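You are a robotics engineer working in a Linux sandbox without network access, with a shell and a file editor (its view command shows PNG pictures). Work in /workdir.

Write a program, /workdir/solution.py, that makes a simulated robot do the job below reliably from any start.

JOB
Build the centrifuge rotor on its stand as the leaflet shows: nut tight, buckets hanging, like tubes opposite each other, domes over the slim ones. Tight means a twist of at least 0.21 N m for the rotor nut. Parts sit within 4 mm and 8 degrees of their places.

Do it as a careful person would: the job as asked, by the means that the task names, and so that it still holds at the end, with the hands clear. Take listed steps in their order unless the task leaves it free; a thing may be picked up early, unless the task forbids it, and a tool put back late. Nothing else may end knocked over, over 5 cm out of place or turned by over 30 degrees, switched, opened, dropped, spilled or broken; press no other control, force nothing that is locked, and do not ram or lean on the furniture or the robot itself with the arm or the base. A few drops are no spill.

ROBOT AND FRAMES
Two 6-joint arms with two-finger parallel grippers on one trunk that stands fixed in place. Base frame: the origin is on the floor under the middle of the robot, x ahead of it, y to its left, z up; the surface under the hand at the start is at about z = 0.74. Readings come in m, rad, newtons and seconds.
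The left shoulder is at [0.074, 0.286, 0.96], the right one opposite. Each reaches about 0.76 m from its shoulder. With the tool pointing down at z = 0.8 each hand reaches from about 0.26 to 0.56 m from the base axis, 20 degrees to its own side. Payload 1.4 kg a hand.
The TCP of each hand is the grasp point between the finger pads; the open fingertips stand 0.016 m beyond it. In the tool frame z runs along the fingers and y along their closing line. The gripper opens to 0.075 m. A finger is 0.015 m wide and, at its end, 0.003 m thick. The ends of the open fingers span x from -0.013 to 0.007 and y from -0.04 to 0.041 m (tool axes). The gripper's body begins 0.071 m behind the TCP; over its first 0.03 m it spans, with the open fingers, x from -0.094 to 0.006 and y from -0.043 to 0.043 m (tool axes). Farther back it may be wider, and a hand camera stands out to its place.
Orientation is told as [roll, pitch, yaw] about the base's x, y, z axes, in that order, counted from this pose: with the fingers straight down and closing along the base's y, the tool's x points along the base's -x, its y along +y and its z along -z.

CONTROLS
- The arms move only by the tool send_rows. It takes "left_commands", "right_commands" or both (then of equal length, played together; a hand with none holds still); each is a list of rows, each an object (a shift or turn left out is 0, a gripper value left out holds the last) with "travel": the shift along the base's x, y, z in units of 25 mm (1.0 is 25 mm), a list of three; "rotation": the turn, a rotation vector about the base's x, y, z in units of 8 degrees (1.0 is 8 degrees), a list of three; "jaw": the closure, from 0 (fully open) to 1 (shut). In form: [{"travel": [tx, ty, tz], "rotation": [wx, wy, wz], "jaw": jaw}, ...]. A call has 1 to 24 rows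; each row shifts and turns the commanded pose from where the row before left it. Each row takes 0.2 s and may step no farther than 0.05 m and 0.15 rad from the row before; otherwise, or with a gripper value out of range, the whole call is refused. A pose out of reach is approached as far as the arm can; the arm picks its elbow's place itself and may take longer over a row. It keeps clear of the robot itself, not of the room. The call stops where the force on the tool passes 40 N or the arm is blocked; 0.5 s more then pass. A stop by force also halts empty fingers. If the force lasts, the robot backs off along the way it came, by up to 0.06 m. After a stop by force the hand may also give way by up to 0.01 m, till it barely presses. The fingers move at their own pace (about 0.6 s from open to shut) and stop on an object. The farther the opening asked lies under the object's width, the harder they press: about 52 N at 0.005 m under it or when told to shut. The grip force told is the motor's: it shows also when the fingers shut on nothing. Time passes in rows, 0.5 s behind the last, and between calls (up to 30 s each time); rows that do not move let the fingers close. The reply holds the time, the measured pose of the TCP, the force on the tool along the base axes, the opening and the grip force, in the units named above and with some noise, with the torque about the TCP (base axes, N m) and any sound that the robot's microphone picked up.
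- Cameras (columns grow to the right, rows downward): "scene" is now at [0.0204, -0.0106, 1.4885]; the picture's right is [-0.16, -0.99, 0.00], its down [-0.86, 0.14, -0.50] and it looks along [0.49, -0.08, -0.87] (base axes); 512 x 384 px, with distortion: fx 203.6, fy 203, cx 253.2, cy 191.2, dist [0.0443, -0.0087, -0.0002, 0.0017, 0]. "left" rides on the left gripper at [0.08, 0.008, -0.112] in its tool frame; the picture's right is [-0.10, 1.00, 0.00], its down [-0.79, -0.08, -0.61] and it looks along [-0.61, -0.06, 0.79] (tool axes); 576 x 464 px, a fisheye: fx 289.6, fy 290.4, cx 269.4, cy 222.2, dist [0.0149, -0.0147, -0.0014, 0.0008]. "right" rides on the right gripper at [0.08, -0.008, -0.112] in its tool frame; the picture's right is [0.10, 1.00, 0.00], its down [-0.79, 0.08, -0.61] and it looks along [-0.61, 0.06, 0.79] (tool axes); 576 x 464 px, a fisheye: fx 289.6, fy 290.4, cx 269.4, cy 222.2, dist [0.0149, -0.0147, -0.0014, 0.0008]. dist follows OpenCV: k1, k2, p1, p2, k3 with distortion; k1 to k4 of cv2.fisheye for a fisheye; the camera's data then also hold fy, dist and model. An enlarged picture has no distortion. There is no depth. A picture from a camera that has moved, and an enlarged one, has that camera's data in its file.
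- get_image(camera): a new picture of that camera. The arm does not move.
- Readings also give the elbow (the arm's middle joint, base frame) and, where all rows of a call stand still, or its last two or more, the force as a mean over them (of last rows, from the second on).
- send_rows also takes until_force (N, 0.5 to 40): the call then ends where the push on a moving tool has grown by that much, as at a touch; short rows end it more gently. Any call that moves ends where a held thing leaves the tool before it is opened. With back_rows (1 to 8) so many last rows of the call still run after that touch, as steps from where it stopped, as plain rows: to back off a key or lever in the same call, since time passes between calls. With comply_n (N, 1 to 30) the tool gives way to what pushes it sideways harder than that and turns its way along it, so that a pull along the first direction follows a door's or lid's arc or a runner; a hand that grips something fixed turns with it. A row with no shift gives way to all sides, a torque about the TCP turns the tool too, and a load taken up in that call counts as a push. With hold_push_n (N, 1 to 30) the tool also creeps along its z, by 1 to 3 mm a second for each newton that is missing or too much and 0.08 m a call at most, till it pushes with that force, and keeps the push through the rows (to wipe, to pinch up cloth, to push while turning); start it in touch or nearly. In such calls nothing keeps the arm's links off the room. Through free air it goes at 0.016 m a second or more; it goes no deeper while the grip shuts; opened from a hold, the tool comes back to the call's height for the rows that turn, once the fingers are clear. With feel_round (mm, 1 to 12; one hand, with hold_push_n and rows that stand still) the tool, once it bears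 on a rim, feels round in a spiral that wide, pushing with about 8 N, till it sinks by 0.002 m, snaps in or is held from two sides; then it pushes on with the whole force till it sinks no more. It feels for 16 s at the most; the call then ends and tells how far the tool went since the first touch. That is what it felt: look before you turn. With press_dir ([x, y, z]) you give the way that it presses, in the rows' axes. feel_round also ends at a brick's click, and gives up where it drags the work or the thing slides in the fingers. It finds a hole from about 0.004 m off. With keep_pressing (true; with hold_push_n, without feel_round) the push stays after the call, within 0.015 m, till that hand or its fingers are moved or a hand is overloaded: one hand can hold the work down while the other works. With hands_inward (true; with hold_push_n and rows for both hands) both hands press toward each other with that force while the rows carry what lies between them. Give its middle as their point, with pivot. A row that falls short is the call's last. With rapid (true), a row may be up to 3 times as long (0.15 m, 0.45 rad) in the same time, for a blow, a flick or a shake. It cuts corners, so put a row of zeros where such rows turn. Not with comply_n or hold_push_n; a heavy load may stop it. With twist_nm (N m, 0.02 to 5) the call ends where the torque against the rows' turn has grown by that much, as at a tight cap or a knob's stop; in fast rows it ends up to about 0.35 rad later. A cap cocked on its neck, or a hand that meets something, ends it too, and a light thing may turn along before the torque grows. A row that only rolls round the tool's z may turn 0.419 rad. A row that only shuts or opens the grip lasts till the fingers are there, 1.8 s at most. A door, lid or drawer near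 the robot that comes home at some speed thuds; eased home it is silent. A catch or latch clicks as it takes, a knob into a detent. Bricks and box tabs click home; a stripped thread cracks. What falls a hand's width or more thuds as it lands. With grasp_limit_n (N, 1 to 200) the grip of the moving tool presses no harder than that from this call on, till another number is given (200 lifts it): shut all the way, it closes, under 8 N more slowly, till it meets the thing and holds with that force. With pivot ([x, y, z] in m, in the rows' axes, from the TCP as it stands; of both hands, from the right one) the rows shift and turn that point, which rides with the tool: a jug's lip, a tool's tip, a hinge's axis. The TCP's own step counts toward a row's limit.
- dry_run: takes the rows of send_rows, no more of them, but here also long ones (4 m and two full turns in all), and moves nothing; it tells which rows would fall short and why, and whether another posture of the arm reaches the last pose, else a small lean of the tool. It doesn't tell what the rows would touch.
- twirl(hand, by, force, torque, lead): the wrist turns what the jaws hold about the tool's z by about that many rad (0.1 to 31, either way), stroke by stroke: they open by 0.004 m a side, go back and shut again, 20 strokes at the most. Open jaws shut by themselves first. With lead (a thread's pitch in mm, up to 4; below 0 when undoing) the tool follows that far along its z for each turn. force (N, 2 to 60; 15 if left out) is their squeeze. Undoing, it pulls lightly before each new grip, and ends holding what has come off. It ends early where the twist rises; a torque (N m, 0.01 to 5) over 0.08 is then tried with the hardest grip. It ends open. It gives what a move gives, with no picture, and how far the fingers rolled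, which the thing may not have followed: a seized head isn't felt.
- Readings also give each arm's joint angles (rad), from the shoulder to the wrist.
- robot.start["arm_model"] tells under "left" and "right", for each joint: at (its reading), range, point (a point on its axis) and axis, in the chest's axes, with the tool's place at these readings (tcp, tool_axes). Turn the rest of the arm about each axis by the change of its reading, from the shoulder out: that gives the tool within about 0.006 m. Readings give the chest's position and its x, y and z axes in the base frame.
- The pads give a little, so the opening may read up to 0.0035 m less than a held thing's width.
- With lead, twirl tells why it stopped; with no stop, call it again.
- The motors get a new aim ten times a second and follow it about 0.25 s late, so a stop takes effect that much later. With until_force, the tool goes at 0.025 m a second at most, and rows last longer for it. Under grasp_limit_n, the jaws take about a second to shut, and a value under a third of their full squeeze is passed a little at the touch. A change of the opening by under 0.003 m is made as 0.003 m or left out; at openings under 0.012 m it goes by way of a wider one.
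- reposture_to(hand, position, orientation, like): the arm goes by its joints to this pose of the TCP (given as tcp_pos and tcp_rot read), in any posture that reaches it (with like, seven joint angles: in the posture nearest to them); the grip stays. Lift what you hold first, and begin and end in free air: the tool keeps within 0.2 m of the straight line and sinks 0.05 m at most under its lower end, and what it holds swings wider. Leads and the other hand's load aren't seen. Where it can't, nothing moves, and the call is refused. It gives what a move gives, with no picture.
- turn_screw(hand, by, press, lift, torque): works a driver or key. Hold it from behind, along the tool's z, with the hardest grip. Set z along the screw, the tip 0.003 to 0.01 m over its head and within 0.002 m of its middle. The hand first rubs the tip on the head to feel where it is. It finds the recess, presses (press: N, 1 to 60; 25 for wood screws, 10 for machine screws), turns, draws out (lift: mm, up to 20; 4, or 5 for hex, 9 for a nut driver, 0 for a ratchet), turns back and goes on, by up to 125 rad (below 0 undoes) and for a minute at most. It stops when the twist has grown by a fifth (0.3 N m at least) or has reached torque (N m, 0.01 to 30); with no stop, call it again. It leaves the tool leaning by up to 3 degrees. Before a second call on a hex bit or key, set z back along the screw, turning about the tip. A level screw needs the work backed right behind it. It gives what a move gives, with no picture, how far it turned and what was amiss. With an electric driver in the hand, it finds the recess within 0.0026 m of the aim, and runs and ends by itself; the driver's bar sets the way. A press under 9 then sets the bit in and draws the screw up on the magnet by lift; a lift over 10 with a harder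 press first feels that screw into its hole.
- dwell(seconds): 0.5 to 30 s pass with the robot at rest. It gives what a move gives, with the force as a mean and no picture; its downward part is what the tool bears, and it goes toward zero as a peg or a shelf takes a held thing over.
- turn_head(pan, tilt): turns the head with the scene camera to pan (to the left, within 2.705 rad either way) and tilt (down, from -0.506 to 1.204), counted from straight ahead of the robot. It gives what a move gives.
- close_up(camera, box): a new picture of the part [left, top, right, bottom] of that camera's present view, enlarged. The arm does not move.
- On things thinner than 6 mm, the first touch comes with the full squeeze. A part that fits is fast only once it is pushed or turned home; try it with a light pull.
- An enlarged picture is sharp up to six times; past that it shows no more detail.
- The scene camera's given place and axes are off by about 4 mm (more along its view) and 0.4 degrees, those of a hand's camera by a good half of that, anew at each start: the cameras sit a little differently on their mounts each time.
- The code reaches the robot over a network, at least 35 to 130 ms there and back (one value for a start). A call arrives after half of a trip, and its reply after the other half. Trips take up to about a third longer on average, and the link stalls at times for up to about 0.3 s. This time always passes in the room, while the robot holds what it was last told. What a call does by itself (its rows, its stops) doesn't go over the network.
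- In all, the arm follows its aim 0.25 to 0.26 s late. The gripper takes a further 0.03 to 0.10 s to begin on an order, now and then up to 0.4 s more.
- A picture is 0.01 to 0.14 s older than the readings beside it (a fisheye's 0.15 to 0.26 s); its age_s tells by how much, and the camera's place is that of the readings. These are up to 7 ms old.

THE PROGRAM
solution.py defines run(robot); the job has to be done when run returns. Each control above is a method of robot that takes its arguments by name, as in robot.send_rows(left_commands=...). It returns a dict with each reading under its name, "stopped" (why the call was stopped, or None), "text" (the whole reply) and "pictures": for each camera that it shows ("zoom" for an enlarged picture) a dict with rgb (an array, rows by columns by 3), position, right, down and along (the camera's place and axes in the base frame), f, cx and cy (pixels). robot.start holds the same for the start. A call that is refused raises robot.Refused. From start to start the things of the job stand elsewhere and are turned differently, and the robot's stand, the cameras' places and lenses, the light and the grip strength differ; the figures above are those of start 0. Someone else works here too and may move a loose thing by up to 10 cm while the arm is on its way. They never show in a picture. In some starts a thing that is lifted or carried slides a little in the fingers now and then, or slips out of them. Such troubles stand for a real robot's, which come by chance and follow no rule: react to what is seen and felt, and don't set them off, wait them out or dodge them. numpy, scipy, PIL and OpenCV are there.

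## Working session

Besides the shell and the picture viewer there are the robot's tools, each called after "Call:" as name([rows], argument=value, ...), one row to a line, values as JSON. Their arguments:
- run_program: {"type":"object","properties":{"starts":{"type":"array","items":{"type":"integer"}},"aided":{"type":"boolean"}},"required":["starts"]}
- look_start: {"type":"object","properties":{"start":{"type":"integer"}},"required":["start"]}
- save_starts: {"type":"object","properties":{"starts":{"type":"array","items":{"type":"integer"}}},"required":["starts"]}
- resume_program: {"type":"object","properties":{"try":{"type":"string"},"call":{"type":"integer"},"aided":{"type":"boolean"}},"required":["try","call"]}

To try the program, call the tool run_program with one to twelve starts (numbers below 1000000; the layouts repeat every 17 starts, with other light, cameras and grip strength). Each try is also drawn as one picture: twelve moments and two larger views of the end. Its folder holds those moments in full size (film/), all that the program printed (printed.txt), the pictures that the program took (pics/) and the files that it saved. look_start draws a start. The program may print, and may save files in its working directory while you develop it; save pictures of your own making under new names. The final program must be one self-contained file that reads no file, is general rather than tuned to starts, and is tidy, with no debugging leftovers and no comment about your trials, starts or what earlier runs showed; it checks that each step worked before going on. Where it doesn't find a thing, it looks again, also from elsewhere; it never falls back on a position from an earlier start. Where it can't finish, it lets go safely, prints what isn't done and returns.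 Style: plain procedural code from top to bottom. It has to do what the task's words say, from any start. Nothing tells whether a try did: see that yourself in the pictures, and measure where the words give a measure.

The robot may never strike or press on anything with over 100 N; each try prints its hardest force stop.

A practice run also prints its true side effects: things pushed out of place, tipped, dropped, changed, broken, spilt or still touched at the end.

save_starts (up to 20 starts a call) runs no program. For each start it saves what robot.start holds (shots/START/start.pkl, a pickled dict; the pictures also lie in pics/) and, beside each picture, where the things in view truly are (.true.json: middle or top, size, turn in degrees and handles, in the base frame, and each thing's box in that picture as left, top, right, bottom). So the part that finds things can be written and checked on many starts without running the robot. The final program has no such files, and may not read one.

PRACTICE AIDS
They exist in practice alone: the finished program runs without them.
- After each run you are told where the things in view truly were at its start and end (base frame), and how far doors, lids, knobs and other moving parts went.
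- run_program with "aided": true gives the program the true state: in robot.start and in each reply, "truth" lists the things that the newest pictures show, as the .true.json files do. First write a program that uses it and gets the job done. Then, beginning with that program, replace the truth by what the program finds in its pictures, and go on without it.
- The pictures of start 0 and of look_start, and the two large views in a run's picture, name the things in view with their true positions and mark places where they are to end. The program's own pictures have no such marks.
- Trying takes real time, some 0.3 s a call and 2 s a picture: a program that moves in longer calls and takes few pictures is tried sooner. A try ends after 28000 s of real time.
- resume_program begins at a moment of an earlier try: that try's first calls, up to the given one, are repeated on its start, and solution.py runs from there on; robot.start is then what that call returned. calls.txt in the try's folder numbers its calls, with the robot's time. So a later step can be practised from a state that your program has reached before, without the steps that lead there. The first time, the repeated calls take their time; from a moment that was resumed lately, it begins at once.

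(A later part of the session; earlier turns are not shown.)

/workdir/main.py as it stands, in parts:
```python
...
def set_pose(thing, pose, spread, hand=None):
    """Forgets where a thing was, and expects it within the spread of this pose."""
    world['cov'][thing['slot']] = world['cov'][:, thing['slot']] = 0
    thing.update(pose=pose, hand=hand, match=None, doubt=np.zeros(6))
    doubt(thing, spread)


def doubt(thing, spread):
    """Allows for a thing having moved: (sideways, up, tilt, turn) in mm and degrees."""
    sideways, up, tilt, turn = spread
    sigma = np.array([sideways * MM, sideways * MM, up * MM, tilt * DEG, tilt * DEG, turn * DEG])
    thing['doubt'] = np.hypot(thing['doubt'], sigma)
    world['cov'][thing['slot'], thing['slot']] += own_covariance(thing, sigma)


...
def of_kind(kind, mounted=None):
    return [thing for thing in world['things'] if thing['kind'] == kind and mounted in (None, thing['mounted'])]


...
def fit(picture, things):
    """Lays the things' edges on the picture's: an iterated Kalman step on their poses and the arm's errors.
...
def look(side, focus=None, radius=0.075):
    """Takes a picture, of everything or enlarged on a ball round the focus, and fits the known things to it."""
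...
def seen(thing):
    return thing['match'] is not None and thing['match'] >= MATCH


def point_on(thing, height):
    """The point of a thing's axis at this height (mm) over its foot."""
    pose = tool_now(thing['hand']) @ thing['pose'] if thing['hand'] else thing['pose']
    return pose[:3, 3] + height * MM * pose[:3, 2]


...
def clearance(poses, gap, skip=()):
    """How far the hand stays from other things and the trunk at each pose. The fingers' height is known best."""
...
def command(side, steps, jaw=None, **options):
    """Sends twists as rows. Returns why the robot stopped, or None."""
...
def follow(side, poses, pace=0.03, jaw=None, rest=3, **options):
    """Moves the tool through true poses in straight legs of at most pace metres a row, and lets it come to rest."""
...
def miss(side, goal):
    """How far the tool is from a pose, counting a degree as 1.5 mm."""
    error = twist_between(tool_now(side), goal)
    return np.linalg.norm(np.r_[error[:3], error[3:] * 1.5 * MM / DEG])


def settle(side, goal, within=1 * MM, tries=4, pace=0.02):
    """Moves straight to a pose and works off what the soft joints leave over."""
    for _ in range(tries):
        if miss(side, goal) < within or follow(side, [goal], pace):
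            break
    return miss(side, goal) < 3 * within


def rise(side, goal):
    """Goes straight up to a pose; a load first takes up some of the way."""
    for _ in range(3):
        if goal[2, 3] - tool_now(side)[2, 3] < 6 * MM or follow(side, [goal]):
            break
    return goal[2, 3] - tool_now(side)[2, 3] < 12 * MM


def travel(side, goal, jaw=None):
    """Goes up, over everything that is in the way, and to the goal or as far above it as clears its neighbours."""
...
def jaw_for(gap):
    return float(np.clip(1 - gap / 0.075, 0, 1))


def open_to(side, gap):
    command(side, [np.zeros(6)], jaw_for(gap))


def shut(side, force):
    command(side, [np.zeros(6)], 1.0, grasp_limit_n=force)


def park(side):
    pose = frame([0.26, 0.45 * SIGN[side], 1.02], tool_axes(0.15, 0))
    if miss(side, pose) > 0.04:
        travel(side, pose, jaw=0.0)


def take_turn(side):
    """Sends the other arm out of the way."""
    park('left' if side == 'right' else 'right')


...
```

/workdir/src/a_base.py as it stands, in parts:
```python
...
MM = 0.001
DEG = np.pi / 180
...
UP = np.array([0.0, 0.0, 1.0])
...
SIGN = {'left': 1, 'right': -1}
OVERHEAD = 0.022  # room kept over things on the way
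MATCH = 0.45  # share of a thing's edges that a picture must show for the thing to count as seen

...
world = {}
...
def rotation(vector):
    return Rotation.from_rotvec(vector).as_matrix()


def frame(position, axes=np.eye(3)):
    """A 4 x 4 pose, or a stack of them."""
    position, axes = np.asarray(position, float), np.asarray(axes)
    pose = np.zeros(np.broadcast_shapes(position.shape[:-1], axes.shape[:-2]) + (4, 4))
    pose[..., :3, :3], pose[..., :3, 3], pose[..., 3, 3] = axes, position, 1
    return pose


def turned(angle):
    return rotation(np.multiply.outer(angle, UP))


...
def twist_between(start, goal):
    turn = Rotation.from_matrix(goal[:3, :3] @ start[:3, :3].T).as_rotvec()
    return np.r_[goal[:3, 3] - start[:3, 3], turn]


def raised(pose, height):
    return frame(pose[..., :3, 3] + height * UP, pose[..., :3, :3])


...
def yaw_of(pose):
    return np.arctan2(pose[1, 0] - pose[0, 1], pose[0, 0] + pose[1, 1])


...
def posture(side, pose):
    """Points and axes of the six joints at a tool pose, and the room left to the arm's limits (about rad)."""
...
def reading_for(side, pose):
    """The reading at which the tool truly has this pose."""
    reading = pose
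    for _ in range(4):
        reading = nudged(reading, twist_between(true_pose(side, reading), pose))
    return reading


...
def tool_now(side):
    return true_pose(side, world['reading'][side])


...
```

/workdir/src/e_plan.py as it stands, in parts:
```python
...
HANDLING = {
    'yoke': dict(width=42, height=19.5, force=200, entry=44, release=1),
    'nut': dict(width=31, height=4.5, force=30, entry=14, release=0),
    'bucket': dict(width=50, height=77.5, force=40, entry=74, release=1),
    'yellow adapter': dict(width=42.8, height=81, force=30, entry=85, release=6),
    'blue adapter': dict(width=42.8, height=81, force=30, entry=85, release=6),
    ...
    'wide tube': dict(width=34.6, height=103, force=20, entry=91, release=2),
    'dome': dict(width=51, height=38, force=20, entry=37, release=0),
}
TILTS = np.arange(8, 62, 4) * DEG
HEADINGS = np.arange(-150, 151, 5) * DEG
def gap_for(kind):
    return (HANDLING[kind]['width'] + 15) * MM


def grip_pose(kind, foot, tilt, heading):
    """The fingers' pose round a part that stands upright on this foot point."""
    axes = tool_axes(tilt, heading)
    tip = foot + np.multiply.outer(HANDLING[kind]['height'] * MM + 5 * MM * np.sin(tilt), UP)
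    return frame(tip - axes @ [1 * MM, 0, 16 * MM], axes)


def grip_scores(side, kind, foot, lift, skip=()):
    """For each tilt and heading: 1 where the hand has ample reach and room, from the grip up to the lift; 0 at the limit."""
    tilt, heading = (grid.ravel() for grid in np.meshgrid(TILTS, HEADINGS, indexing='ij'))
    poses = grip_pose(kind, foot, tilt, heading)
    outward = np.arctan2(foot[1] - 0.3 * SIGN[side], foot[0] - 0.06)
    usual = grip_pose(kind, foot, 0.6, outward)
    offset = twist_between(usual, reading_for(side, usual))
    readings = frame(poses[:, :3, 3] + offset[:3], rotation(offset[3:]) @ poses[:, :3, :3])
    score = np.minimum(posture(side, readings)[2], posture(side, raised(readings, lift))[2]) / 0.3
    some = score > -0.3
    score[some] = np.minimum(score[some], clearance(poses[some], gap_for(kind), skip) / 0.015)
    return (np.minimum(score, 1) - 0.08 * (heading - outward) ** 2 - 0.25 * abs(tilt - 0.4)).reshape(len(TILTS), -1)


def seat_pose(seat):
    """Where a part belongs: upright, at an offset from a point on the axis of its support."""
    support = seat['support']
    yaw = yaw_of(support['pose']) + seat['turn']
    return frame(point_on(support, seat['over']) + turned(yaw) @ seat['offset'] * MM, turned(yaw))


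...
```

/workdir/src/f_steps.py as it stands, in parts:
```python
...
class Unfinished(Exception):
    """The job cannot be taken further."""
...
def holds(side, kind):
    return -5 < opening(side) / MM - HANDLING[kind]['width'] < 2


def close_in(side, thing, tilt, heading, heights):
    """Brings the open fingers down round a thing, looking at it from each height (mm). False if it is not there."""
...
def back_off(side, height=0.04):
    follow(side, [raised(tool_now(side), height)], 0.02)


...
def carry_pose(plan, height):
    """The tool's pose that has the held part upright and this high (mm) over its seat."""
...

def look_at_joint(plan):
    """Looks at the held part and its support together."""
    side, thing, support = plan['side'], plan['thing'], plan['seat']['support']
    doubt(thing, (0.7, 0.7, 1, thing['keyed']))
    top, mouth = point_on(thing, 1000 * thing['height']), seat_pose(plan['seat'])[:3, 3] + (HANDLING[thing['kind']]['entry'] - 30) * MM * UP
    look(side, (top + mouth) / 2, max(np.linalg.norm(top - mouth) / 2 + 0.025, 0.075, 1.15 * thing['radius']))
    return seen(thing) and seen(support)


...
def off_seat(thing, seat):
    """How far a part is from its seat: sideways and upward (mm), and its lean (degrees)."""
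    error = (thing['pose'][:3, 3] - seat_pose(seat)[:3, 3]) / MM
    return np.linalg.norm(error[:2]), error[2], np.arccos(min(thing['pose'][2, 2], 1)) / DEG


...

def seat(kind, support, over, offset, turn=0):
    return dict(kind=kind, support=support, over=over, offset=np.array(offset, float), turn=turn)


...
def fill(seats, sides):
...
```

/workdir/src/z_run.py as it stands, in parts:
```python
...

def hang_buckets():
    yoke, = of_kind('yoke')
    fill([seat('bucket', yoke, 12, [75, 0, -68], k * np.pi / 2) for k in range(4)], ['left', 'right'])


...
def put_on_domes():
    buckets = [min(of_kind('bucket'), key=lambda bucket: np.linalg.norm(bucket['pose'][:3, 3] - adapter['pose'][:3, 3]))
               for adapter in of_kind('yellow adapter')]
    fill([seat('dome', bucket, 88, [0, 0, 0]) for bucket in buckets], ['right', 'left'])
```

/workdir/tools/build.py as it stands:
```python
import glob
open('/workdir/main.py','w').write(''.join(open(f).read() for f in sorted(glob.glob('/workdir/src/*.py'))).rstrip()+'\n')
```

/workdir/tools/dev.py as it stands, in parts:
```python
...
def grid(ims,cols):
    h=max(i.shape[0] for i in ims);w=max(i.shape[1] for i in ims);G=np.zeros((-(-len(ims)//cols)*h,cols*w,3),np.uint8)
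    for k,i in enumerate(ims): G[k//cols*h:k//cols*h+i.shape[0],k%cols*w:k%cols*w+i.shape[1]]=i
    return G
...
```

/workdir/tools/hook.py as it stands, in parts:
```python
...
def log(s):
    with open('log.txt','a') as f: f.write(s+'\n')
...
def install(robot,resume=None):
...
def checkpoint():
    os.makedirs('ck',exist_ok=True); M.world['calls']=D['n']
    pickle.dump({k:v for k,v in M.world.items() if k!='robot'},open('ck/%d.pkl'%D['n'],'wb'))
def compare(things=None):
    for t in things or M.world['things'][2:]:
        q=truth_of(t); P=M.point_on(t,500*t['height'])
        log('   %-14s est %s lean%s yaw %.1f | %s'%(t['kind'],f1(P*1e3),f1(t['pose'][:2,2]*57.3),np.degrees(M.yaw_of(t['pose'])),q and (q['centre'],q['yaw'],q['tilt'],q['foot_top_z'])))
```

```bash
cd /workdir
python - <<'EOF'
import re
p='/workdir/src/e_plan.py'; s=open(p).read()
s=s.replace("'nut': dict(width=31, height=4.5, force=30, entry=14, release=0),","'nut': dict(width=31, height=4.5, force=30, entry=14, release=7),")
s=s.replace("'dome': dict(width=51, height=38, force=20, entry=37, release=0),","'dome': dict(width=51, height=38, force=20, entry=46, release=1),")
old=s[s.index("def grip_scores"):s.index("def seat_pose")]
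new='''def outward(side, point):
    return np.arctan2(point[1] - 0.3 * SIGN[side], point[0] - 0.06)


def grip_room(side, kind, foot, lift, skip):
    """For each tilt and heading: 1 where the hand has ample reach and room, from the grip up to the lift; 0 at the limit."""
    tilt, heading = (grid.ravel() for grid in np.meshgrid(TILTS, HEADINGS, indexing='ij'))
    poses = grip_pose(kind, foot, tilt, heading)
    usual = grip_pose(kind, foot, 0.6, outward(side, foot))
    offset = twist_between(usual, reading_for(side, usual))
    readings = frame(poses[:, :3, 3] + offset[:3], rotation(offset[3:]) @ poses[:, :3, :3])
    room = np.minimum(posture(side, readings)[2], posture(side, raised(readings, lift))[2]) / 0.3
    some = room > -0.3
    room[some] = np.minimum(room[some], clearance(poses[some], gap_for(kind), skip) / 0.015)
    return np.minimum(room, 1).reshape(len(TILTS), -1)


def grip_scores(side, kind, foot, lift, skip):
    """The room, less a little for an unusual tilt or heading."""
    return grip_room(side, kind, foot, lift, skip) - 0.08 * (HEADINGS - outward(side, foot)) ** 2 - 0.25 * abs(TILTS[:, None] - 0.4)


'''
s=s.replace(old,new)
open(p,'w').write(s)

p='/workdir/src/f_steps.py'; s=open(p).read()
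old=s[s.index("def look_at_joint"):s.index("def seat(kind")]
new='''def off_seat(thing, seat, height=0):
    """How far a part is from its seat: sideways at this height over its foot and upward (mm), and its lean (degrees)."""
    foot, goal = point_on(thing, 0), seat_pose(seat)[:3, 3]
    lean = np.arccos(min((point_on(thing, 1000) - foot)[2], 1))
    return np.linalg.norm((point_on(thing, height) - goal)[:2]) / MM, (foot - goal)[2] / MM, lean / DEG


def look_again(picture, thing, spread):
    """Searches a picture more widely for a thing that fits it poorly, and keeps the better fit."""
    before, poses, match = dict(world), [(other, other['pose']) for other in world['things']], thing['match'] or 0
    if match < 0.6:
        world['cov'] = world['cov'].copy()
        doubt(thing, spread)
        fit(picture, [thing])
        if (thing['match'] or 0) < max(match + 0.1, MATCH):
            world.update(before)
            thing.update(match=match, doubt=np.zeros(6))
            for other, pose in poses:
                other['pose'] = pose


def look_at_joint(plan):
    """Looks at the held part and its support together."""
    side, thing, support = plan['side'], plan['thing'], plan['seat']['support']
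    doubt(thing, (0.7, 0.7, 1, thing['keyed']))
    top, mouth = point_on(thing, 1000 * thing['height']), seat_pose(plan['seat'])[:3, 3] + (HANDLING[thing['kind']]['entry'] - 30) * MM * UP
    picture = look(side, (top + mouth) / 2, max(np.linalg.norm(top - mouth) / 2 + 0.025, 0.075, 1.15 * thing['radius']))
    look_again(picture, thing, (5, 6, 6, 4 * thing['keyed']))
    look_again(picture, support, (4, 1, 2, 3 * support['keyed']))
    return seen(thing) and seen(support)


def line_up(plan):
    """Brings the held part to just over the mouth of its seat."""
    side, thing = plan['side'], plan['thing']
    for step, height in enumerate(HANDLING[thing['kind']]['entry'] + np.array([16, 9, 6, 5, 4, 4, 4])):
        settle(side, carry_pose(plan, height), tries=2)
        if not holds(side, thing['kind']):
            return False
        if look_at_joint(plan) and step:
            sideways, up, lean = off_seat(thing, plan['seat'])
            if sideways < 0.7 + 0.25 * step and lean < 1 + 0.4 * step and up < height + 5:
                return True
    return False


def wiggle(side):
    """Circles a little, so that a part that bears on a rim slides off it into the hole."""
    angles = np.arange(17) * np.pi / 4
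    radii = 5 * MM * np.sin(np.linspace(0, np.pi, 17)) ** 0.7
    path = np.c_[radii * np.cos(angles), radii * np.sin(angles), np.zeros((17, 4))]
    return command(side, list(np.diff(path, axis=0)) + [np.zeros(6)] * 3)


def lower(plan):
    """Lowers the held part into its seat; past the mouth the seat guides it. False if something holds it up."""
    side, thing, seat = plan['side'], plan['thing'], plan['seat']
    entry, release = (HANDLING[thing['kind']][key] for key in ('entry', 'release'))
    behind, wiggled = 0, False
    while (height := off_seat(thing, seat)[1]) > release + 1.5:
        step = min(height - release, 8 if height > entry - 10 else 22)
        goal = carry_pose(plan, height - step) if height > entry else raised(tool_now(side), -step * MM)
        if follow(side, [goal], 0.007):
            return False
        behind = max(behind + step - height + off_seat(thing, seat)[1], 0)
        if behind > 7:
            if wiggled or wiggle(side):
                return height < release + 3
            behind, wiggled = behind / 2, True
    return True


def let_go(side, thing, seat):
    """Opens the fingers, draws back and tells whether the part then sits in its seat."""
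    yaw = yaw_of(tool_now(side) @ thing['pose'])
    open_to(side, gap_for(thing['kind']))
    rest = 7 * MM if thing['kind'] == 'nut' else 0
    set_pose(thing, frame(seat_pose(seat)[:3, 3] + rest * UP, turned(yaw)), (1.5, 3, 1.5, 2 * thing['keyed']))
    thing['mounted'] = True
    back_off(side)
    picture = look(side, point_on(thing, 800 * thing['height']), max(0.09, 1.15 * thing['radius']))
    look_again(picture, thing, (5, 8, 8, 4 * thing['keyed']))
    sideways, up, lean = off_seat(thing, seat, 700 * thing['height'])
    print(thing['kind'], 'off', np.round([sideways, up, lean], 1), thing['match'])
    return seen(thing) and sideways < 4 and abs(up - rest / MM) < 3.5 and lean < 6


def set_in(plan):
    side, thing, seat = plan['side'], plan['thing'], plan['seat']
    travel(side, carry_pose(plan, HANDLING[thing['kind']]['entry'] + 25))
    for _ in range(4):
        if not holds(side, thing['kind']):
            raise Unfinished('lost')
        if line_up(plan) and lower(plan):
            look_at_joint(plan)
            if off_seat(thing, seat)[1] < HANDLING[thing['kind']]['release'] + 3.5:
                return let_go(side, thing, seat)
        rise(side, raised(tool_now(side), (HANDLING[thing['kind']]['entry'] + 16 - off_seat(thing, seat)[1]) * MM))
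    raise Unfinished('jam')


'''
s=s.replace(old,new)
s+='''# ---------------------------------------------------------------- the nut

def plan_strokes(nut):
    """The arm and tilt that allow the longest strokes about the nut, and the headings of a clockwise stroke."""
    options = []
    for side in SIGN:
        room = grip_room(side, 'nut', point_on(nut, 0), 0.01, [nut] + of_kind('yoke') + of_kind('stand'))
        for tilt, row in zip(TILTS, room):
            for run in np.split(np.arange(len(row)), np.flatnonzero(np.diff(row > 0.4)) + 1):
                if row[run[0]] > 0.4:
                    headings = HEADINGS[run[max(len(run) - 25, 0) // 2:][:25]]
                    options.append((np.ptp(headings) - 2 * abs(tilt - 0.45), side, tilt, headings[::-1]))
    return max(options, key=lambda option: option[0])[1:]


def grip_nut(side, nut, tilt, headings, force):
    """Swings the open fingers back round the nut to the start of a stroke and shuts them."""
    yoke, = of_kind('yoke')
    foot = point_on(yoke, 30)
    foot[2] = max(point_on(nut, 1)[2], foot[2] + 3 * MM)
    poses = grip_pose('nut', foot, tilt, headings) @ np.linalg.inv(world['fingers'][side]['pose'])
    nearest = np.argmin([miss(side, pose) for pose in poses])
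    follow(side, poses[nearest::-1])
    settle(side, poses[0], tries=3)
    shut(side, force)
    return holds(side, 'nut')


def about_stud(side, angles):
    """The tool's present pose turned clockwise about the stud by each angle, and a little lower."""
    axis = point_on(of_kind('yoke')[0], 30)
    return frame(axis - np.outer(angles, UP) * 0.4 * MM, turned(-angles)) @ frame(-axis) @ tool_now(side)


def twist_felt(side):
    return world['reply'][side + '_torque'][2]


def tighten(side, sweep):
    """Turns on in small steps till the torque has risen enough. Returns the torque."""
    torques = []
    for pose in about_stud(side, np.arange(3 * DEG, sweep, 3 * DEG)):
        if follow(side, [pose], rest=4):
            break
        torques.append(twist_felt(side))
        if np.median(torques[-3:]) > TIGHT or torques[-1] > TIGHT + 0.1:
            break
    return torques[-1] if torques else 0


def screw_down(nut):
    """Runs the nut down stroke by stroke, and tightens it once it lies on the hub."""
    yoke, = of_kind('yoke')
    side, tilt, headings = plan_strokes(nut)
    take_turn(side)
    travel(side, raised(grip_pose('nut', point_on(nut, 0), tilt, headings[len(headings) // 2]), 0.05), jaw_for(gap_for('nut')))
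    if not close_in(side, nut, tilt, headings[len(headings) // 2], (25, 6)):
        raise Unfinished('the nut is not on its stud')
    stopped, torque = False, 0
    for _ in range(int(60 / np.ptp(headings))):
        gap = (point_on(nut, 0) - point_on(yoke, 30))[2] / MM
        last = stopped and gap < 1.5
        if grip_nut(side, nut, tilt, headings, 200 if last else 20):
            if last:
                torque = tighten(side, np.ptp(headings))
            else:
                stopped = follow(side, about_stud(side, headings[0] - headings[1:]), twist_nm=0.25 if stopped else 0.14)
        open_to(side, 0.042)
        doubt(nut, (0.3, 0.5, 0.5, 0))
        doubt(yoke, (0.2, 0.1, 0.1, 0.3))
        look(side, point_on(nut, 5), 0.06)
        if torque > TIGHT:
            back_off(side)
            print(f'The nut is tight: {torque:.2f} N m.')
            return
    raise Unfinished('the nut does not get tight')


'''
open(p,'w').write(s)

p='/workdir/src/a_base.py'; s=open(p).read()
s=s.replace("MATCH = 0.45","TIGHT = 0.38  # N m on the nut: well over what is asked, well under what turns the stand\nMATCH = 0.45")
open(p,'w').write(s)

p='/workdir/src/z_run.py'; s=open(p).read()
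s=s.replace("def hang_buckets","""def fasten_nut():
    yoke, = of_kind('yoke')
    fill([seat('nut', yoke, 30, [0, 0, 0])], ['right', 'left'])
    screw_down(*of_kind('nut'))


def hang_buckets""")
s=s.replace("seat('dome', bucket, 88, [0, 0, 0])","seat('dome', bucket, 88, [0, 0, -9])")
open(p,'w').write(s)
EOF
python tools/build.py; python -c "import main; print('ok')"; python --version
cat > solution.py <<'EOF'
import sys; sys.path.insert(0,'/workdir/tools')
from hook import *
def run(robot):
    install(robot)
    try:
        for step in (M.survey,M.mount_yoke,M.fasten_nut,M.hang_buckets,M.insert_adapters,M.insert_tubes,M.put_on_domes):
            checkpoint(); log('#### '+step.__name__); step()
    finally:
        checkpoint(); compare()
    for side in M.SIGN: M.park(side)
EOF
```

```text
ok
Python 3.13.15
```

Call:
run_program(starts=[0,1,2,3], aided=true)

```text
start 0: the program ran to its end; ended at 1382 s after 852 calls; force stops 0; side effects: none; picture: runs/020_start0/film.png
truly, at the start (base frame, m): rotor stand middle [0.485, -0.025, 0.804], turned -75.0 degrees; rotor yoke middle [0.391, 0.235, 0.755], turned -115.0 degrees; rotor bucket middle [0.66, 0.364, 0.784], turned -120.0 degrees; blue tube adapter middle [0.452, -0.164, 0.787], turned -77.0 degrees; wide spin tube middle [0.57, -0.194, 0.803], turned -90.0 degrees; rotor bucket middle [0.628, 0.271, 0.784], turned -71.0 degrees; yellow tube adapter middle [0.457, -0.355, 0.787], turned -83.0 degrees; slim spin tube middle [0.57, -0.252, 0.803], turned -90.0 degrees; aerosol dome middle [0.344, -0.126, 0.77], turned -54.0 degrees; rotor bucket middle [0.575, 0.184, 0.784], turned -85.0 degrees; blue tube adapter middle [0.359, -0.448, 0.787], turned -124.0 degrees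; wide spin tube middle [0.569, -0.31, 0.803], turned -90.0 degrees; rotor bucket middle [0.598, 0.105, 0.784], turned -92.0 degrees; yellow tube adapter middle [0.424, -0.282, 0.787], turned -92.0 degrees; slim spin tube middle [0.569, -0.368, 0.803], turned -90.0 degrees; aerosol dome middle [0.308, -0.282, 0.77], turned -98.0 degrees
truly, at the end (base frame, m): rotor stand middle [0.486, -0.026, 0.804], turned -74.0 degrees; rotor yoke middle [0.486, -0.026, 0.84], turned -165.0 degrees; rotor bucket middle [0.506, -0.098, 0.814], turned -75.0 degrees; blue tube adapter middle [0.558, -0.006, 0.822], turned -67.0 degrees; wide spin tube middle [0.558, -0.006, 0.84], turned -70.0 degrees; rotor bucket middle [0.558, -0.006, 0.814], turned -165.0 degrees; yellow tube adapter middle [0.467, 0.046, 0.822], turned -32.0 degrees; slim spin tube middle [0.506, -0.099, 0.84], turned -71.0 degrees; aerosol dome middle [0.466, 0.046, 0.879], turned -44.0 degrees; rotor bucket middle [0.467, 0.046, 0.814], turned -74.0 degrees; blue tube adapter middle [0.414, -0.045, 0.822], turned -64.0 degrees; wide spin tube middle [0.414, -0.045, 0.84], turned -56.0 degrees; rotor bucket middle [0.414, -0.046, 0.814], turned -165.0 degrees; yellow tube adapter middle [0.506, -0.099, 0.822], turned -73.0 degrees; slim spin tube middle [0.467, 0.046, 0.84], turned -39.0 degrees; aerosol dome middle [0.506, -0.099, 0.879], turned -112.0 degrees
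yoke off [0.3 0.  0.3] 0.8796068796068796
nut off [0.3 7.3 0.6] 0.9166666666666666
The nut is tight: 0.44 N m.
bucket off [0.5 0.5 0.1] 0.6989247311827957
bucket off [0.7 0.8 0.3] 0.7263157894736842
bucket off [0.8 0.7 0.1] 0.7301587301587301
bucket off [1.  0.9 0.1] 0.7461928934010152
blue adapter off [0.8 2.  0.1] 0.9154929577464789
yellow adapter off [0.2 2.3 0.1] 0.9333333333333333
yellow adapter off [0.6 2.4 0.2] 0.9333333333333333
blue adapter off [0.1 2.5 0.1] 0.8450704225352113
wide tube off [1.1 2.2 0.3] 0.8
slim tube off [0.3 1.8 0.7] 0.8928571428571429
slim tube off [0.8 2.  1. ] 0.8928571428571429
wide tube off [0.5 2.4 0.6] 0.759493670886076
dome off [ 0.8 -0.7  0.2] 0.7616279069767442
dome off [ 0.4 -1.6  0.5] 0.7167630057803468

start 1: the program crashed; ended at 974 s after 566 calls; force stops 0; side effects: none; picture: runs/020_start1/film.png
truly, at the start (base frame, m): rotor stand middle [0.471, -0.087, 0.804], turned -86.0 degrees; rotor yoke middle [0.378, 0.234, 0.755], turned -72.0 degrees; rotor bucket middle [0.606, 0.347, 0.784], turned -99.0 degrees; blue tube adapter middle [0.49, -0.202, 0.787], turned -85.0 degrees; wide spin tube middle [0.608, -0.197, 0.803], turned -93.0 degrees; rotor bucket middle [0.562, 0.263, 0.784], turned -81.0 degrees; yellow tube adapter middle [0.491, -0.361, 0.787], turned -100.0 degrees; slim spin tube middle [0.605, -0.255, 0.803], turned -93.0 degrees; aerosol dome middle [0.333, -0.19, 0.77], turned -69.0 degrees; rotor bucket middle [0.577, 0.184, 0.784], turned -96.0 degrees; blue tube adapter middle [0.33, -0.453, 0.787], turned -70.0 degrees; wide spin tube middle [0.601, -0.313, 0.803], turned -93.0 degrees; rotor bucket middle [0.568, 0.071, 0.784], turned -79.0 degrees; yellow tube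 adapter middle [0.446, -0.294, 0.787], turned -99.0 degrees; slim spin tube middle [0.598, -0.371, 0.803], turned -93.0 degrees; aerosol dome middle [0.366, -0.3, 0.77], turned -108.0 degrees
truly, at the end (base frame, m): rotor stand middle [0.471, -0.087, 0.804], turned -86.0 degrees; rotor yoke middle [0.471, -0.087, 0.84], turned -86.0 degrees; rotor bucket middle [0.547, -0.081, 0.814], turned -176.0 degrees; blue tube adapter middle [0.491, -0.204, 0.787], turned -87.0 degrees; wide spin tube middle [0.608, -0.197, 0.803], turned -93.0 degrees; rotor bucket middle [0.396, -0.091, 0.814], turned -177.0 degrees; yellow tube adapter middle [0.467, -0.011, 0.822], turned -55.0 degrees; slim spin tube middle [0.605, -0.255, 0.803], turned -93.0 degrees; aerosol dome middle [0.333, -0.19, 0.77], turned -69.0 degrees; rotor bucket middle [0.466, -0.012, 0.814], turned -86.0 degrees; blue tube adapter middle [0.547, -0.081, 0.822], turned -15.0 degrees; wide spin tube middle [0.601, -0.313, 0.803], turned -93.0 degrees; rotor bucket middle [0.476, -0.161, 0.814], turned -86.0 degrees; yellow tube adapter middle [0.476, -0.161, 0.822], turned -79.0 degrees; slim spin tube middle [0.598, -0.371, 0.803], turned -93.0 degrees; aerosol dome middle [0.366, -0.3, 0.77], turned -108.0 degrees
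yoke off [0.4 0.4 0.2] 0.8502673796791443
nut off [0.2 6.9 0.4] 0.90625
The nut is tight: 0.53 N m.
bucket off [1.2 0.7 0.1] 0.6583850931677019
bucket off [0.6 0.7 0.1] 0.6666666666666666
bucket off [0.1 0.6 0.1] 0.7422680412371134
bucket off [0.6 0.5 0.3] 0.7835051546391752
yellow adapter off [0.2 2.2 0.2] 0.9333333333333333
blue adapter off [0.5 2.4 0.3] 0.9154929577464789
yellow adapter off [0.1 2.4 0.5] 0.9166666666666666
Traceback (most recent call last):
  File "solution.py", line 7, in run
    checkpoint(); log('#### '+step.__name__); step()
                                              ~~~~^^
  File "/workdir/main.py", line 1300, in insert_adapters
    fill([seat(kinds[(k - farthest) % 2], bucket, 88, [0, 0, -85]) for k, bucket in enumerate(buckets)], ['right', 'left'])
    ~~~~^^^^^^^^^^^^^^^^^^^^^^^^^^^^^^^^^^^^^^^^^^^^^^^^^^^^^^^^^^^^^^^^^^^^^^^^^^^^^^^^^^^^^^^^^^^^^^^^^^^^^^^^^^^^^^^^^^^
  File "/workdir/main.py", line 1179, in fill
    raise Unfinished('parts')
main.Unfinished: parts

start 2: the program ran to its end; ended at 1359 s after 856 calls; force stops 0; side effects: none; picture: runs/020_start2/film.png
truly, at the start (base frame, m): rotor stand middle [0.469, -0.076, 0.804], turned -82.0 degrees; rotor yoke middle [0.377, 0.189, 0.755], turned -96.0 degrees; rotor bucket middle [0.487, 0.355, 0.784], turned -101.0 degrees; blue tube adapter middle [0.545, -0.192, 0.787], turned -68.0 degrees; wide spin tube middle [0.576, -0.275, 0.803], turned -77.0 degrees; rotor bucket middle [0.594, 0.274, 0.784], turned -122.0 degrees; yellow tube adapter middle [0.478, -0.354, 0.787], turned -86.0 degrees; slim spin tube middle [0.589, -0.331, 0.803], turned -77.0 degrees; aerosol dome middle [0.312, -0.167, 0.77], turned -107.0 degrees; rotor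 bucket middle [0.562, 0.185, 0.784], turned -86.0 degrees; blue tube adapter middle [0.387, -0.461, 0.787], turned -68.0 degrees; wide spin tube middle [0.602, -0.388, 0.803], turned -77.0 degrees; rotor bucket middle [0.57, 0.1, 0.784], turned -111.0 degrees; yellow tube adapter middle [0.488, -0.283, 0.787], turned -83.0 degrees; slim spin tube middle [0.616, -0.444, 0.803], turned -77.0 degrees; aerosol dome middle [0.405, -0.293, 0.77], turned -96.0 degrees
truly, at the end (base frame, m): rotor stand middle [0.469, -0.076, 0.804], turned -82.0 degrees; rotor yoke middle [0.469, -0.076, 0.84], turned -82.0 degrees; rotor bucket middle [0.458, -0.001, 0.814], turned -82.0 degrees; blue tube adapter middle [0.543, -0.066, 0.822], turned -22.0 degrees; wide spin tube middle [0.394, -0.087, 0.84], turned -46.0 degrees; rotor bucket middle [0.543, -0.066, 0.814], turned -172.0 degrees; yellow tube adapter middle [0.479, -0.151, 0.822], turned -55.0 degrees; slim spin tube middle [0.478, -0.151, 0.84], turned -67.0 degrees; aerosol dome middle [0.479, -0.15, 0.879], turned -117.0 degrees; rotor bucket middle [0.395, -0.087, 0.814], turned -172.0 degrees; blue tube adapter middle [0.395, -0.087, 0.822], turned -8.0 degrees; wide spin tube middle [0.543, -0.066, 0.84], turned -42.0 degrees; rotor bucket middle [0.479, -0.15, 0.814], turned -81.0 degrees; yellow tube adapter middle [0.458, -0.001, 0.822], turned -48.0 degrees; slim spin tube middle [0.458, 0.0, 0.84], turned -23.0 degrees; aerosol dome middle [0.457, -0.001, 0.879], turned -61.0 degrees
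yoke off [0.3 0.1 0.1] 0.8732394366197183
nut off [0.2 7.3 0.6] 0.9375
The nut is tight: 0.51 N m.
bucket off [0.4 0.7 0. ] 0.7543859649122807
bucket off [0.3 0.6 0.3] 0.6826347305389222
bucket off [0.9 0.5 0.2] 0.7474747474747475
bucket off [1.4 0.6 0.2] 0.7806122448979592
blue adapter off [0.6 2.1 0.1] 0.9014084507042254
yellow adapter off [0.9 1.  0.2] 0.9333333333333333
yellow adapter off [0.2 2.4 0.2] 0.9833333333333333
blue adapter off [0.2 2.5 0.1] 0.9027777777777778
wide tube off [0.6 2.2 0.6] 0.7283950617283951
slim tube off [0.7 1.8 0.8] 0.7192982456140351
slim tube off [0.9 2.4 0.9] 0.7796610169491526
wide tube off [0.4 2.1 0.9] 0.782051282051282
dome off [ 0.5 -0.9  0.3] 0.7630057803468208
dome off [ 0.2 -0.9  0.9] 0.6744186046511628

start 3: the program crashed; ended at 764 s after 426 calls; force stops 0; side effects: none; picture: runs/020_start3/film.png
truly, at the start (base frame, m): rotor stand middle [0.473, -0.048, 0.804], turned -122.0 degrees; rotor yoke middle [0.365, 0.222, 0.755], turned -85.0 degrees; rotor bucket middle [0.556, 0.343, 0.784], turned -94.0 degrees; blue tube adapter middle [0.429, -0.175, 0.787], turned -96.0 degrees; wide spin tube middle [0.539, -0.252, 0.803], turned -74.0 degrees; rotor bucket middle [0.658, 0.269, 0.784], turned -58.0 degrees; yellow tube adapter middle [0.447, -0.358, 0.787], turned -88.0 degrees; slim spin tube middle [0.555, -0.308, 0.803], turned -74.0 degrees; aerosol dome middle [0.346, -0.192, 0.77], turned -100.0 degrees; rotor bucket middle [0.539, 0.197, 0.784], turned -79.0 degrees; blue tube adapter middle [0.43, -0.44, 0.787], turned -67.0 degrees; wide spin tube middle [0.571, -0.364, 0.803], turned -74.0 degrees; rotor bucket middle [0.581, 0.1, 0.784], turned -111.0 degrees; yellow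 tube adapter middle [0.429, -0.267, 0.787], turned -89.0 degrees; slim spin tube middle [0.587, -0.419, 0.803], turned -74.0 degrees; aerosol dome middle [0.328, -0.31, 0.77], turned -91.0 degrees
truly, at the end (base frame, m): rotor stand middle [0.472, -0.049, 0.804], turned -123.0 degrees; rotor yoke middle [0.472, -0.049, 0.84], turned -123.0 degrees; rotor bucket middle [0.514, 0.014, 0.814], turned -123.0 degrees; blue tube adapter middle [0.429, -0.175, 0.787], turned -96.0 degrees; wide spin tube middle [0.539, -0.252, 0.803], turned -74.0 degrees; rotor bucket middle [0.535, -0.089, 0.814], turned -34.0 degrees; yellow tube adapter middle [0.447, -0.358, 0.787], turned -88.0 degrees; slim spin tube middle [0.555, -0.308, 0.803], turned -74.0 degrees; aerosol dome middle [0.346, -0.192, 0.77], turned -100.0 degrees; rotor bucket middle [0.539, 0.197, 0.784], turned -79.0 degrees; blue tube adapter middle [0.43, -0.44, 0.787], turned -67.0 degrees; wide spin tube middle [0.571, -0.364, 0.803], turned -74.0 degrees; rotor bucket middle [0.432, -0.111, 0.814], turned -123.0 degrees; yellow tube adapter middle [0.429, -0.267, 0.787], turned -89.0 degrees; slim spin tube middle [0.587, -0.419, 0.803], turned -74.0 degrees; aerosol dome middle [0.328, -0.31, 0.77], turned -91.0 degrees
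yoke off [ 0.3 -0.2  0.2] 0.8244274809160306
nut off [0.2 7.6 0.7] 0.8350515463917526
The nut is tight: 0.46 N m.
bucket off [1.1 0.5 0.2] 0.6644295302013423
bucket off [0.9 0.8 0.2] 0.6702702702702703
bucket off [0.7 0.5 0.2] 0.7142857142857143
Traceback (most recent call last):
  File "solution.py", line 7, in run
    checkpoint(); log('#### '+step.__name__); step()
                                              ~~~~^^
  File "/workdir/main.py", line 1292, in hang_buckets
    fill([seat('bucket', yoke, 12, [75, 0, -68], k * np.pi / 2) for k in range(4)], ['left', 'right'])
    ~~~~^^^^^^^^^^^^^^^^^^^^^^^^^^^^^^^^^^^^^^^^^^^^^^^^^^^^^^^^^^^^^^^^^^^^^^^^^^^^^^^^^^^^^^^^^^^^^^
  File "/workdir/main.py", line 1179, in fill
    raise Unfinished('parts')
main.Unfinished: parts
```

```bash
cd /workdir; for s in 1 3; do echo start $s; grep -n '^==\|^####' runs/020_start$s/log.txt | tail -24 | cut -c1-120; done
```

```text
start 1
493:== set_in right yellow adapter score1.05 tilt28 take-10 put35
520:== set_in -> True
523:== take right blue adapter score1.00 tilt36 take-30 put25
533:== take -> True
534:== set_in right blue adapter score1.00 tilt36 take-30 put25
556:== set_in -> True
559:== take right yellow adapter score1.07 tilt24 take0 put20
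570:== take -> True
571:== set_in right yellow adapter score1.07 tilt24 take0 put20
615:== set_in -> True
618:== take right blue adapter score0.10 tilt28 take-65 put30
624:== take -> False
627:== take right blue adapter score0.13 tilt28 take-65 put30
633:== take -> False
636:== take right blue adapter score0.12 tilt28 take-65 put30
642:== take -> False
645:== take right blue adapter score0.11 tilt28 take-65 put30
651:== take -> False
654:== take right blue adapter score0.13 tilt28 take-65 put30
660:== take -> False
663:== take right blue adapter score0.15 tilt28 take-65 put30
669:== take -> False
672:== take right blue adapter score0.15 tilt28 take-65 put30
678:== take -> False
start 3
321:== set_in left bucket score0.72 tilt48 take-45 put-20
351:== set_in -> True
354:== take left bucket score1.29 tilt40 take-30 put-45
362:== take -> True
363:== set_in left bucket score1.29 tilt40 take-30 put-45
403:== set_in -> True
406:== take left bucket score1.32 tilt36 take0 put-30
419:== take -> True
420:== set_in left bucket score1.32 tilt36 take0 put-30
443:== set_in -> True
446:== take left bucket score1.35 tilt24 take-50 put-5
450:== take -> False
455:== take left bucket score1.35 tilt24 take-50 put-5
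458:== take -> False
463:== take left bucket score1.35 tilt24 take-50 put-5
466:== take -> False
471:== take left bucket score1.35 tilt24 take-50 put-5
474:== take -> False
479:== take left bucket score1.35 tilt24 take-50 put-5
482:== take -> False
487:== take left bucket score1.35 tilt24 take-50 put-5
490:== take -> False
495:== take left bucket score1.35 tilt24 take-50 put-5
498:== take -> False
```

View /workdir/runs/020_start0/film.png

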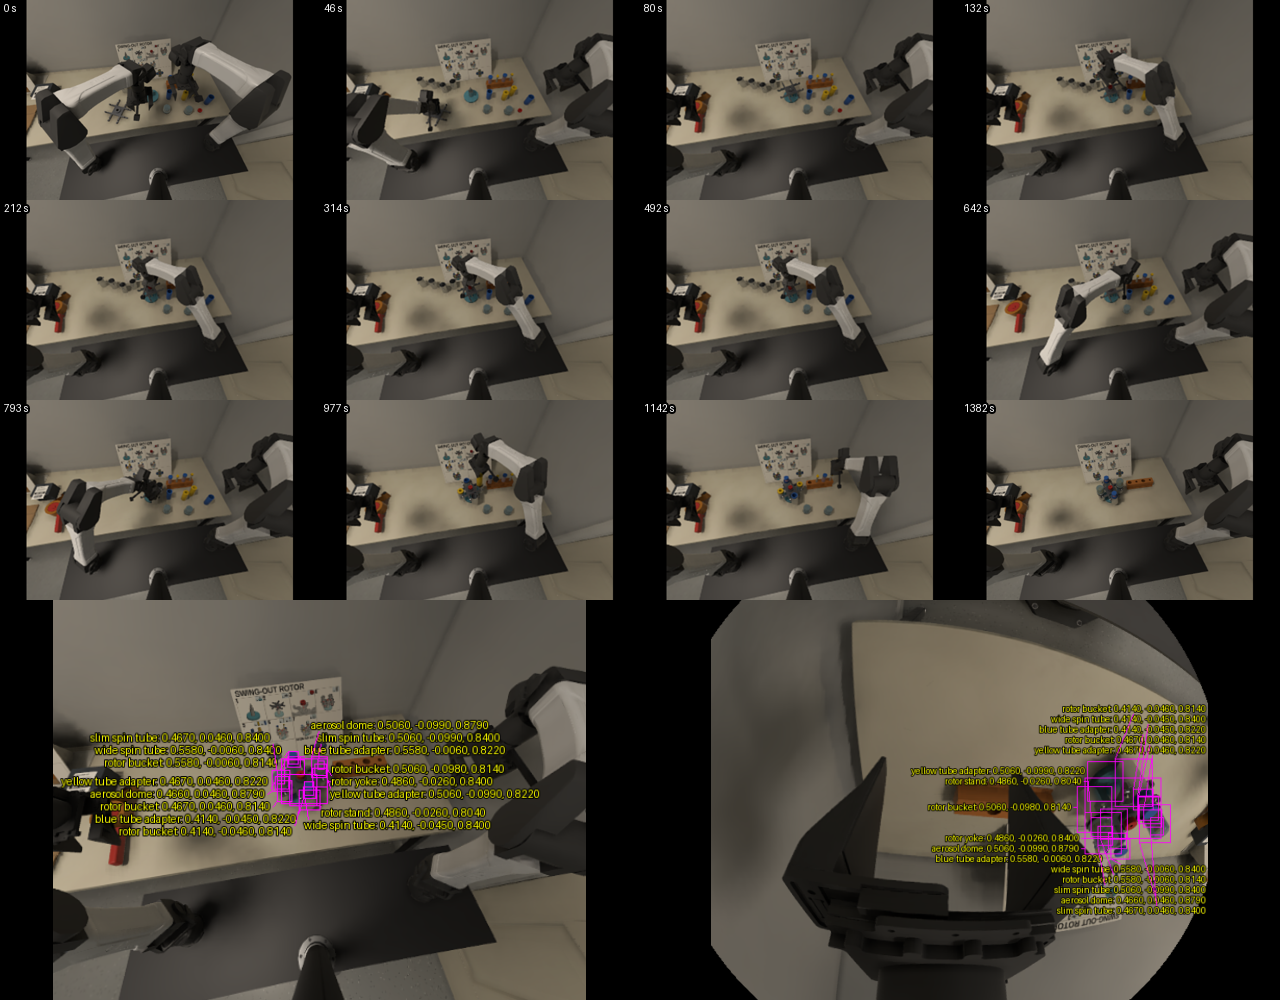

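```bash
cd /workdir; for s in 0 1 2 3; do ls -l --time-style=full-iso runs/020_start$s/ck/0.pkl runs/020_start$s/log.txt runs/020_start$s/film.png | awk '{print $7,$9}'; ls runs/020_start$s/ov | wc -l; done; du -sh runs; df -h /workdir | tail -1; sed -n 618,633p runs/020_start1/log.txt | cut -c1-330; echo; sed -n 446,463p runs/020_start3/log.txt | cut -c1-330
```

```text
00:44:03.522805575 runs/020_start0/ck/0.pkl
00:00:00.000000000 runs/020_start0/film.png
01:26:07.745962059 runs/020_start0/log.txt
188
00:44:02.980939627 runs/020_start1/ck/0.pkl
00:00:00.000000000 runs/020_start1/film.png
01:11:55.098476081 runs/020_start1/log.txt
127
00:44:06.229182213 runs/020_start2/ck/0.pkl
00:00:00.000000000 runs/020_start2/film.png
01:25:41.249994029 runs/020_start2/log.txt
195
00:44:03.327567106 runs/020_start3/ck/0.pkl
00:00:00.000000000 runs/020_start3/film.png
01:05:53.401427430 runs/020_start3/log.txt
96
1.9G	runs
/dev/vda        252G  3.3G   78G   5% /
== take right blue adapter score0.10 tilt28 take-65 put30
  c520 t888 r n21 d[14.4 -33.4 -5.4] r[-3.1 -4.6 -84.7] -> [475.5 -209.4 913.8] F[-2.0 -0.8 0.2] T[-0.02 -0.04 -0.01] w58.2  
L521 r f289 corr[0.1 1.7 0.2 0.0 -0.3 0.1] bl3:80 bl4:96 ye5:96 do7:73 wi10:81 wi11:87 yo14:65 bu17:53 bu18:49 sl20:69 sl21:78
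  c522 t890 r n6 d[-0.0 -3.3 -46.5] r[0.0 0.4 -0.5] -> [476.1 -210.9 871.3] F[-0.3 0.6 0.8] T[0.02 0.04 0.00] w58.2  
L523 r f560 corr[0.3 1.2 -0.9 -0.0 0.0 0.0] ye5:100 yo14:85 bu17:67
  c524 t892 r n6 d[0.2 -0.1 53.7] r[0.0 0.0 -0.0] -> [475.0 -212.2 916.7] F[-0.6 0.3 0.0] T[0.01 0.02 0.01] w58.2  
== take -> False
  c525 t896 r n17 d[-160.6 -77.0 123.0] r[10.0 13.7 64.1] -> [313.2 -280.5 1043.8] F[0.4 1.1 0.7] T[0.03 -0.01 0.02] w75.0  
L526 r f289 corr[0.9 -0.6 0.4 -0.1 -0.0 -0.0] fi1:87 st2:55 bl4:61 ye5:87 do7:70 do8:65 nu9:71 wi10:79 wi11:78 yo14:52 bu15:60 bu16:47 bu17:51 bu18:48 ye19:85 sl20:66
== take right blue adapter score0.13 tilt28 take-65 put30
  c527 t901 r n17 d[157.6 78.9 -134.8] r[-9.3 -13.0 -63.7] -> [473.7 -212.6 910.1] F[-1.2 -1.1 -0.6] T[0.00 0.02 0.01] w57.0  
L528 r f289 corr[0.2 -0.2 -0.7 0.1 0.0 -0.2] bl4:93 ye5:96 do7:74 wi10:84 wi11:90 yo14:64 bu17:53 bu18:51 sl20:88 sl21:78 bl22:80
  c529 t904 r n6 d[1.4 1.6 -42.4] r[-1.0 -0.0 0.0] -> [475.6 -210.7 869.6] F[-0.2 0.0 -0.1] T[-0.01 0.02 -0.02] w57.0  
L530 r f562 corr[0.5 1.0 -0.6 -0.1 0.0 0.0] ye5:98 yo14:86 bu17:66
  c531 t906 r n6 d[0.2 -0.2 53.7] r[0.0 0.0 -0.0] -> [474.1 -211.1 915.3] F[0.0 -0.3 -0.8] T[0.01 -0.01 -0.01] w57.0  
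== take -> False

== take left bucket score1.35 tilt24 take-50 put-5
  c388 t699 l n4 d[-0.0 0.1 11.4] r[-0.0 -0.0 0.0] -> [514.9 3.6 912.3] F[-0.9 -0.5 -0.7] T[0.00 -0.01 -0.02] w65.0  
  c389 t702 l n10 d[20.3 184.5 -20.9] r[7.0 10.7 -21.0] -> [546.3 188.1 897.6] F[-1.5 0.3 -0.4] T[0.01 0.00 0.00] w65.0  
L390 l f289 corr[0.1 0.2 0.4 0.1 -0.1 0.2] st2:79 bl3:47 ye5:57 ye6:42 do7:52 do8:60 nu9:64 yo13:58 bu15:66 bu16:28 bu17:42 bu18:58
== take -> False
  c391 t704 l n4 d[-0.0 0.0 7.5] r[-0.0 -0.0 0.0] -> [546.8 189.2 904.4] F[-0.6 0.8 -0.3] T[0.00 0.00 -0.01] w65.0  
  c392 t707 l n13 d[-241.7 75.5 136.4] r[5.8 10.0 49.6] -> [312.7 279.3 1041.1] F[0.4 -0.5 0.9] T[0.01 -0.04 -0.01] w74.9  
L393 l f289 corr[-0.3 0.9 0.8 -0.1 -0.1 0.1] fi0:94 st2:80 bl4:75 do7:76 nu9:80 wi10:43 wi11:66 yo13:45 bu15:70 bu17:54 bu18:68
L394 l f1660 corr[0.5 -0.5 -1.2 -0.1 0.1 0.0] fi0:90 bu19:90
== take left bucket score1.35 tilt24 take-50 put-5
  c395 t712 l n13 d[238.7 -73.5 -143.6] r[-5.2 -9.5 -49.5] -> [542.7 193.8 897.6] F[-1.9 -0.1 -1.3] T[0.06 0.01 -0.01] w65.3  
L396 l f289 corr[1.1 0.7 0.5 0.2 -0.2 0.2] st2:83 bl3:43 ye5:46 do7:52 do8:60 nu9:67 wi11:62 yo13:53 bu15:72 bu17:51 bu18:60 bu19:38
== take -> False
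  c397 t714 l n4 d[-0.0 0.0 8.5] r[-0.0 -0.0 0.0] -> [545.0 194.9 903.8] F[-1.3 1.2 -1.0] T[0.01 0.00 0.00] w65.3  
  c398 t717 l n13 d[-239.2 70.3 137.0] r[5.0 9.3 49.0] -> [311.5 276.7 1040.8] F[-0.3 -0.2 0.1] T[-0.04 -0.03 0.02] w74.9  
L399 l f289 corr[-0.8 -0.1 0.8 -0.1 -0.1 -0.1] fi0:95 st2:81 bl4:79 do7:81 nu9:81 wi11:63 yo13:47 sl14:30 bu15:75 bu17:51 bu18:68
L400 l f1671 corr[0.3 -0.6 -0.8 -0.1 0.1 0.0] fi0:94 bu20:88
== take left bucket score1.35 tilt24 take-50 put-5
```

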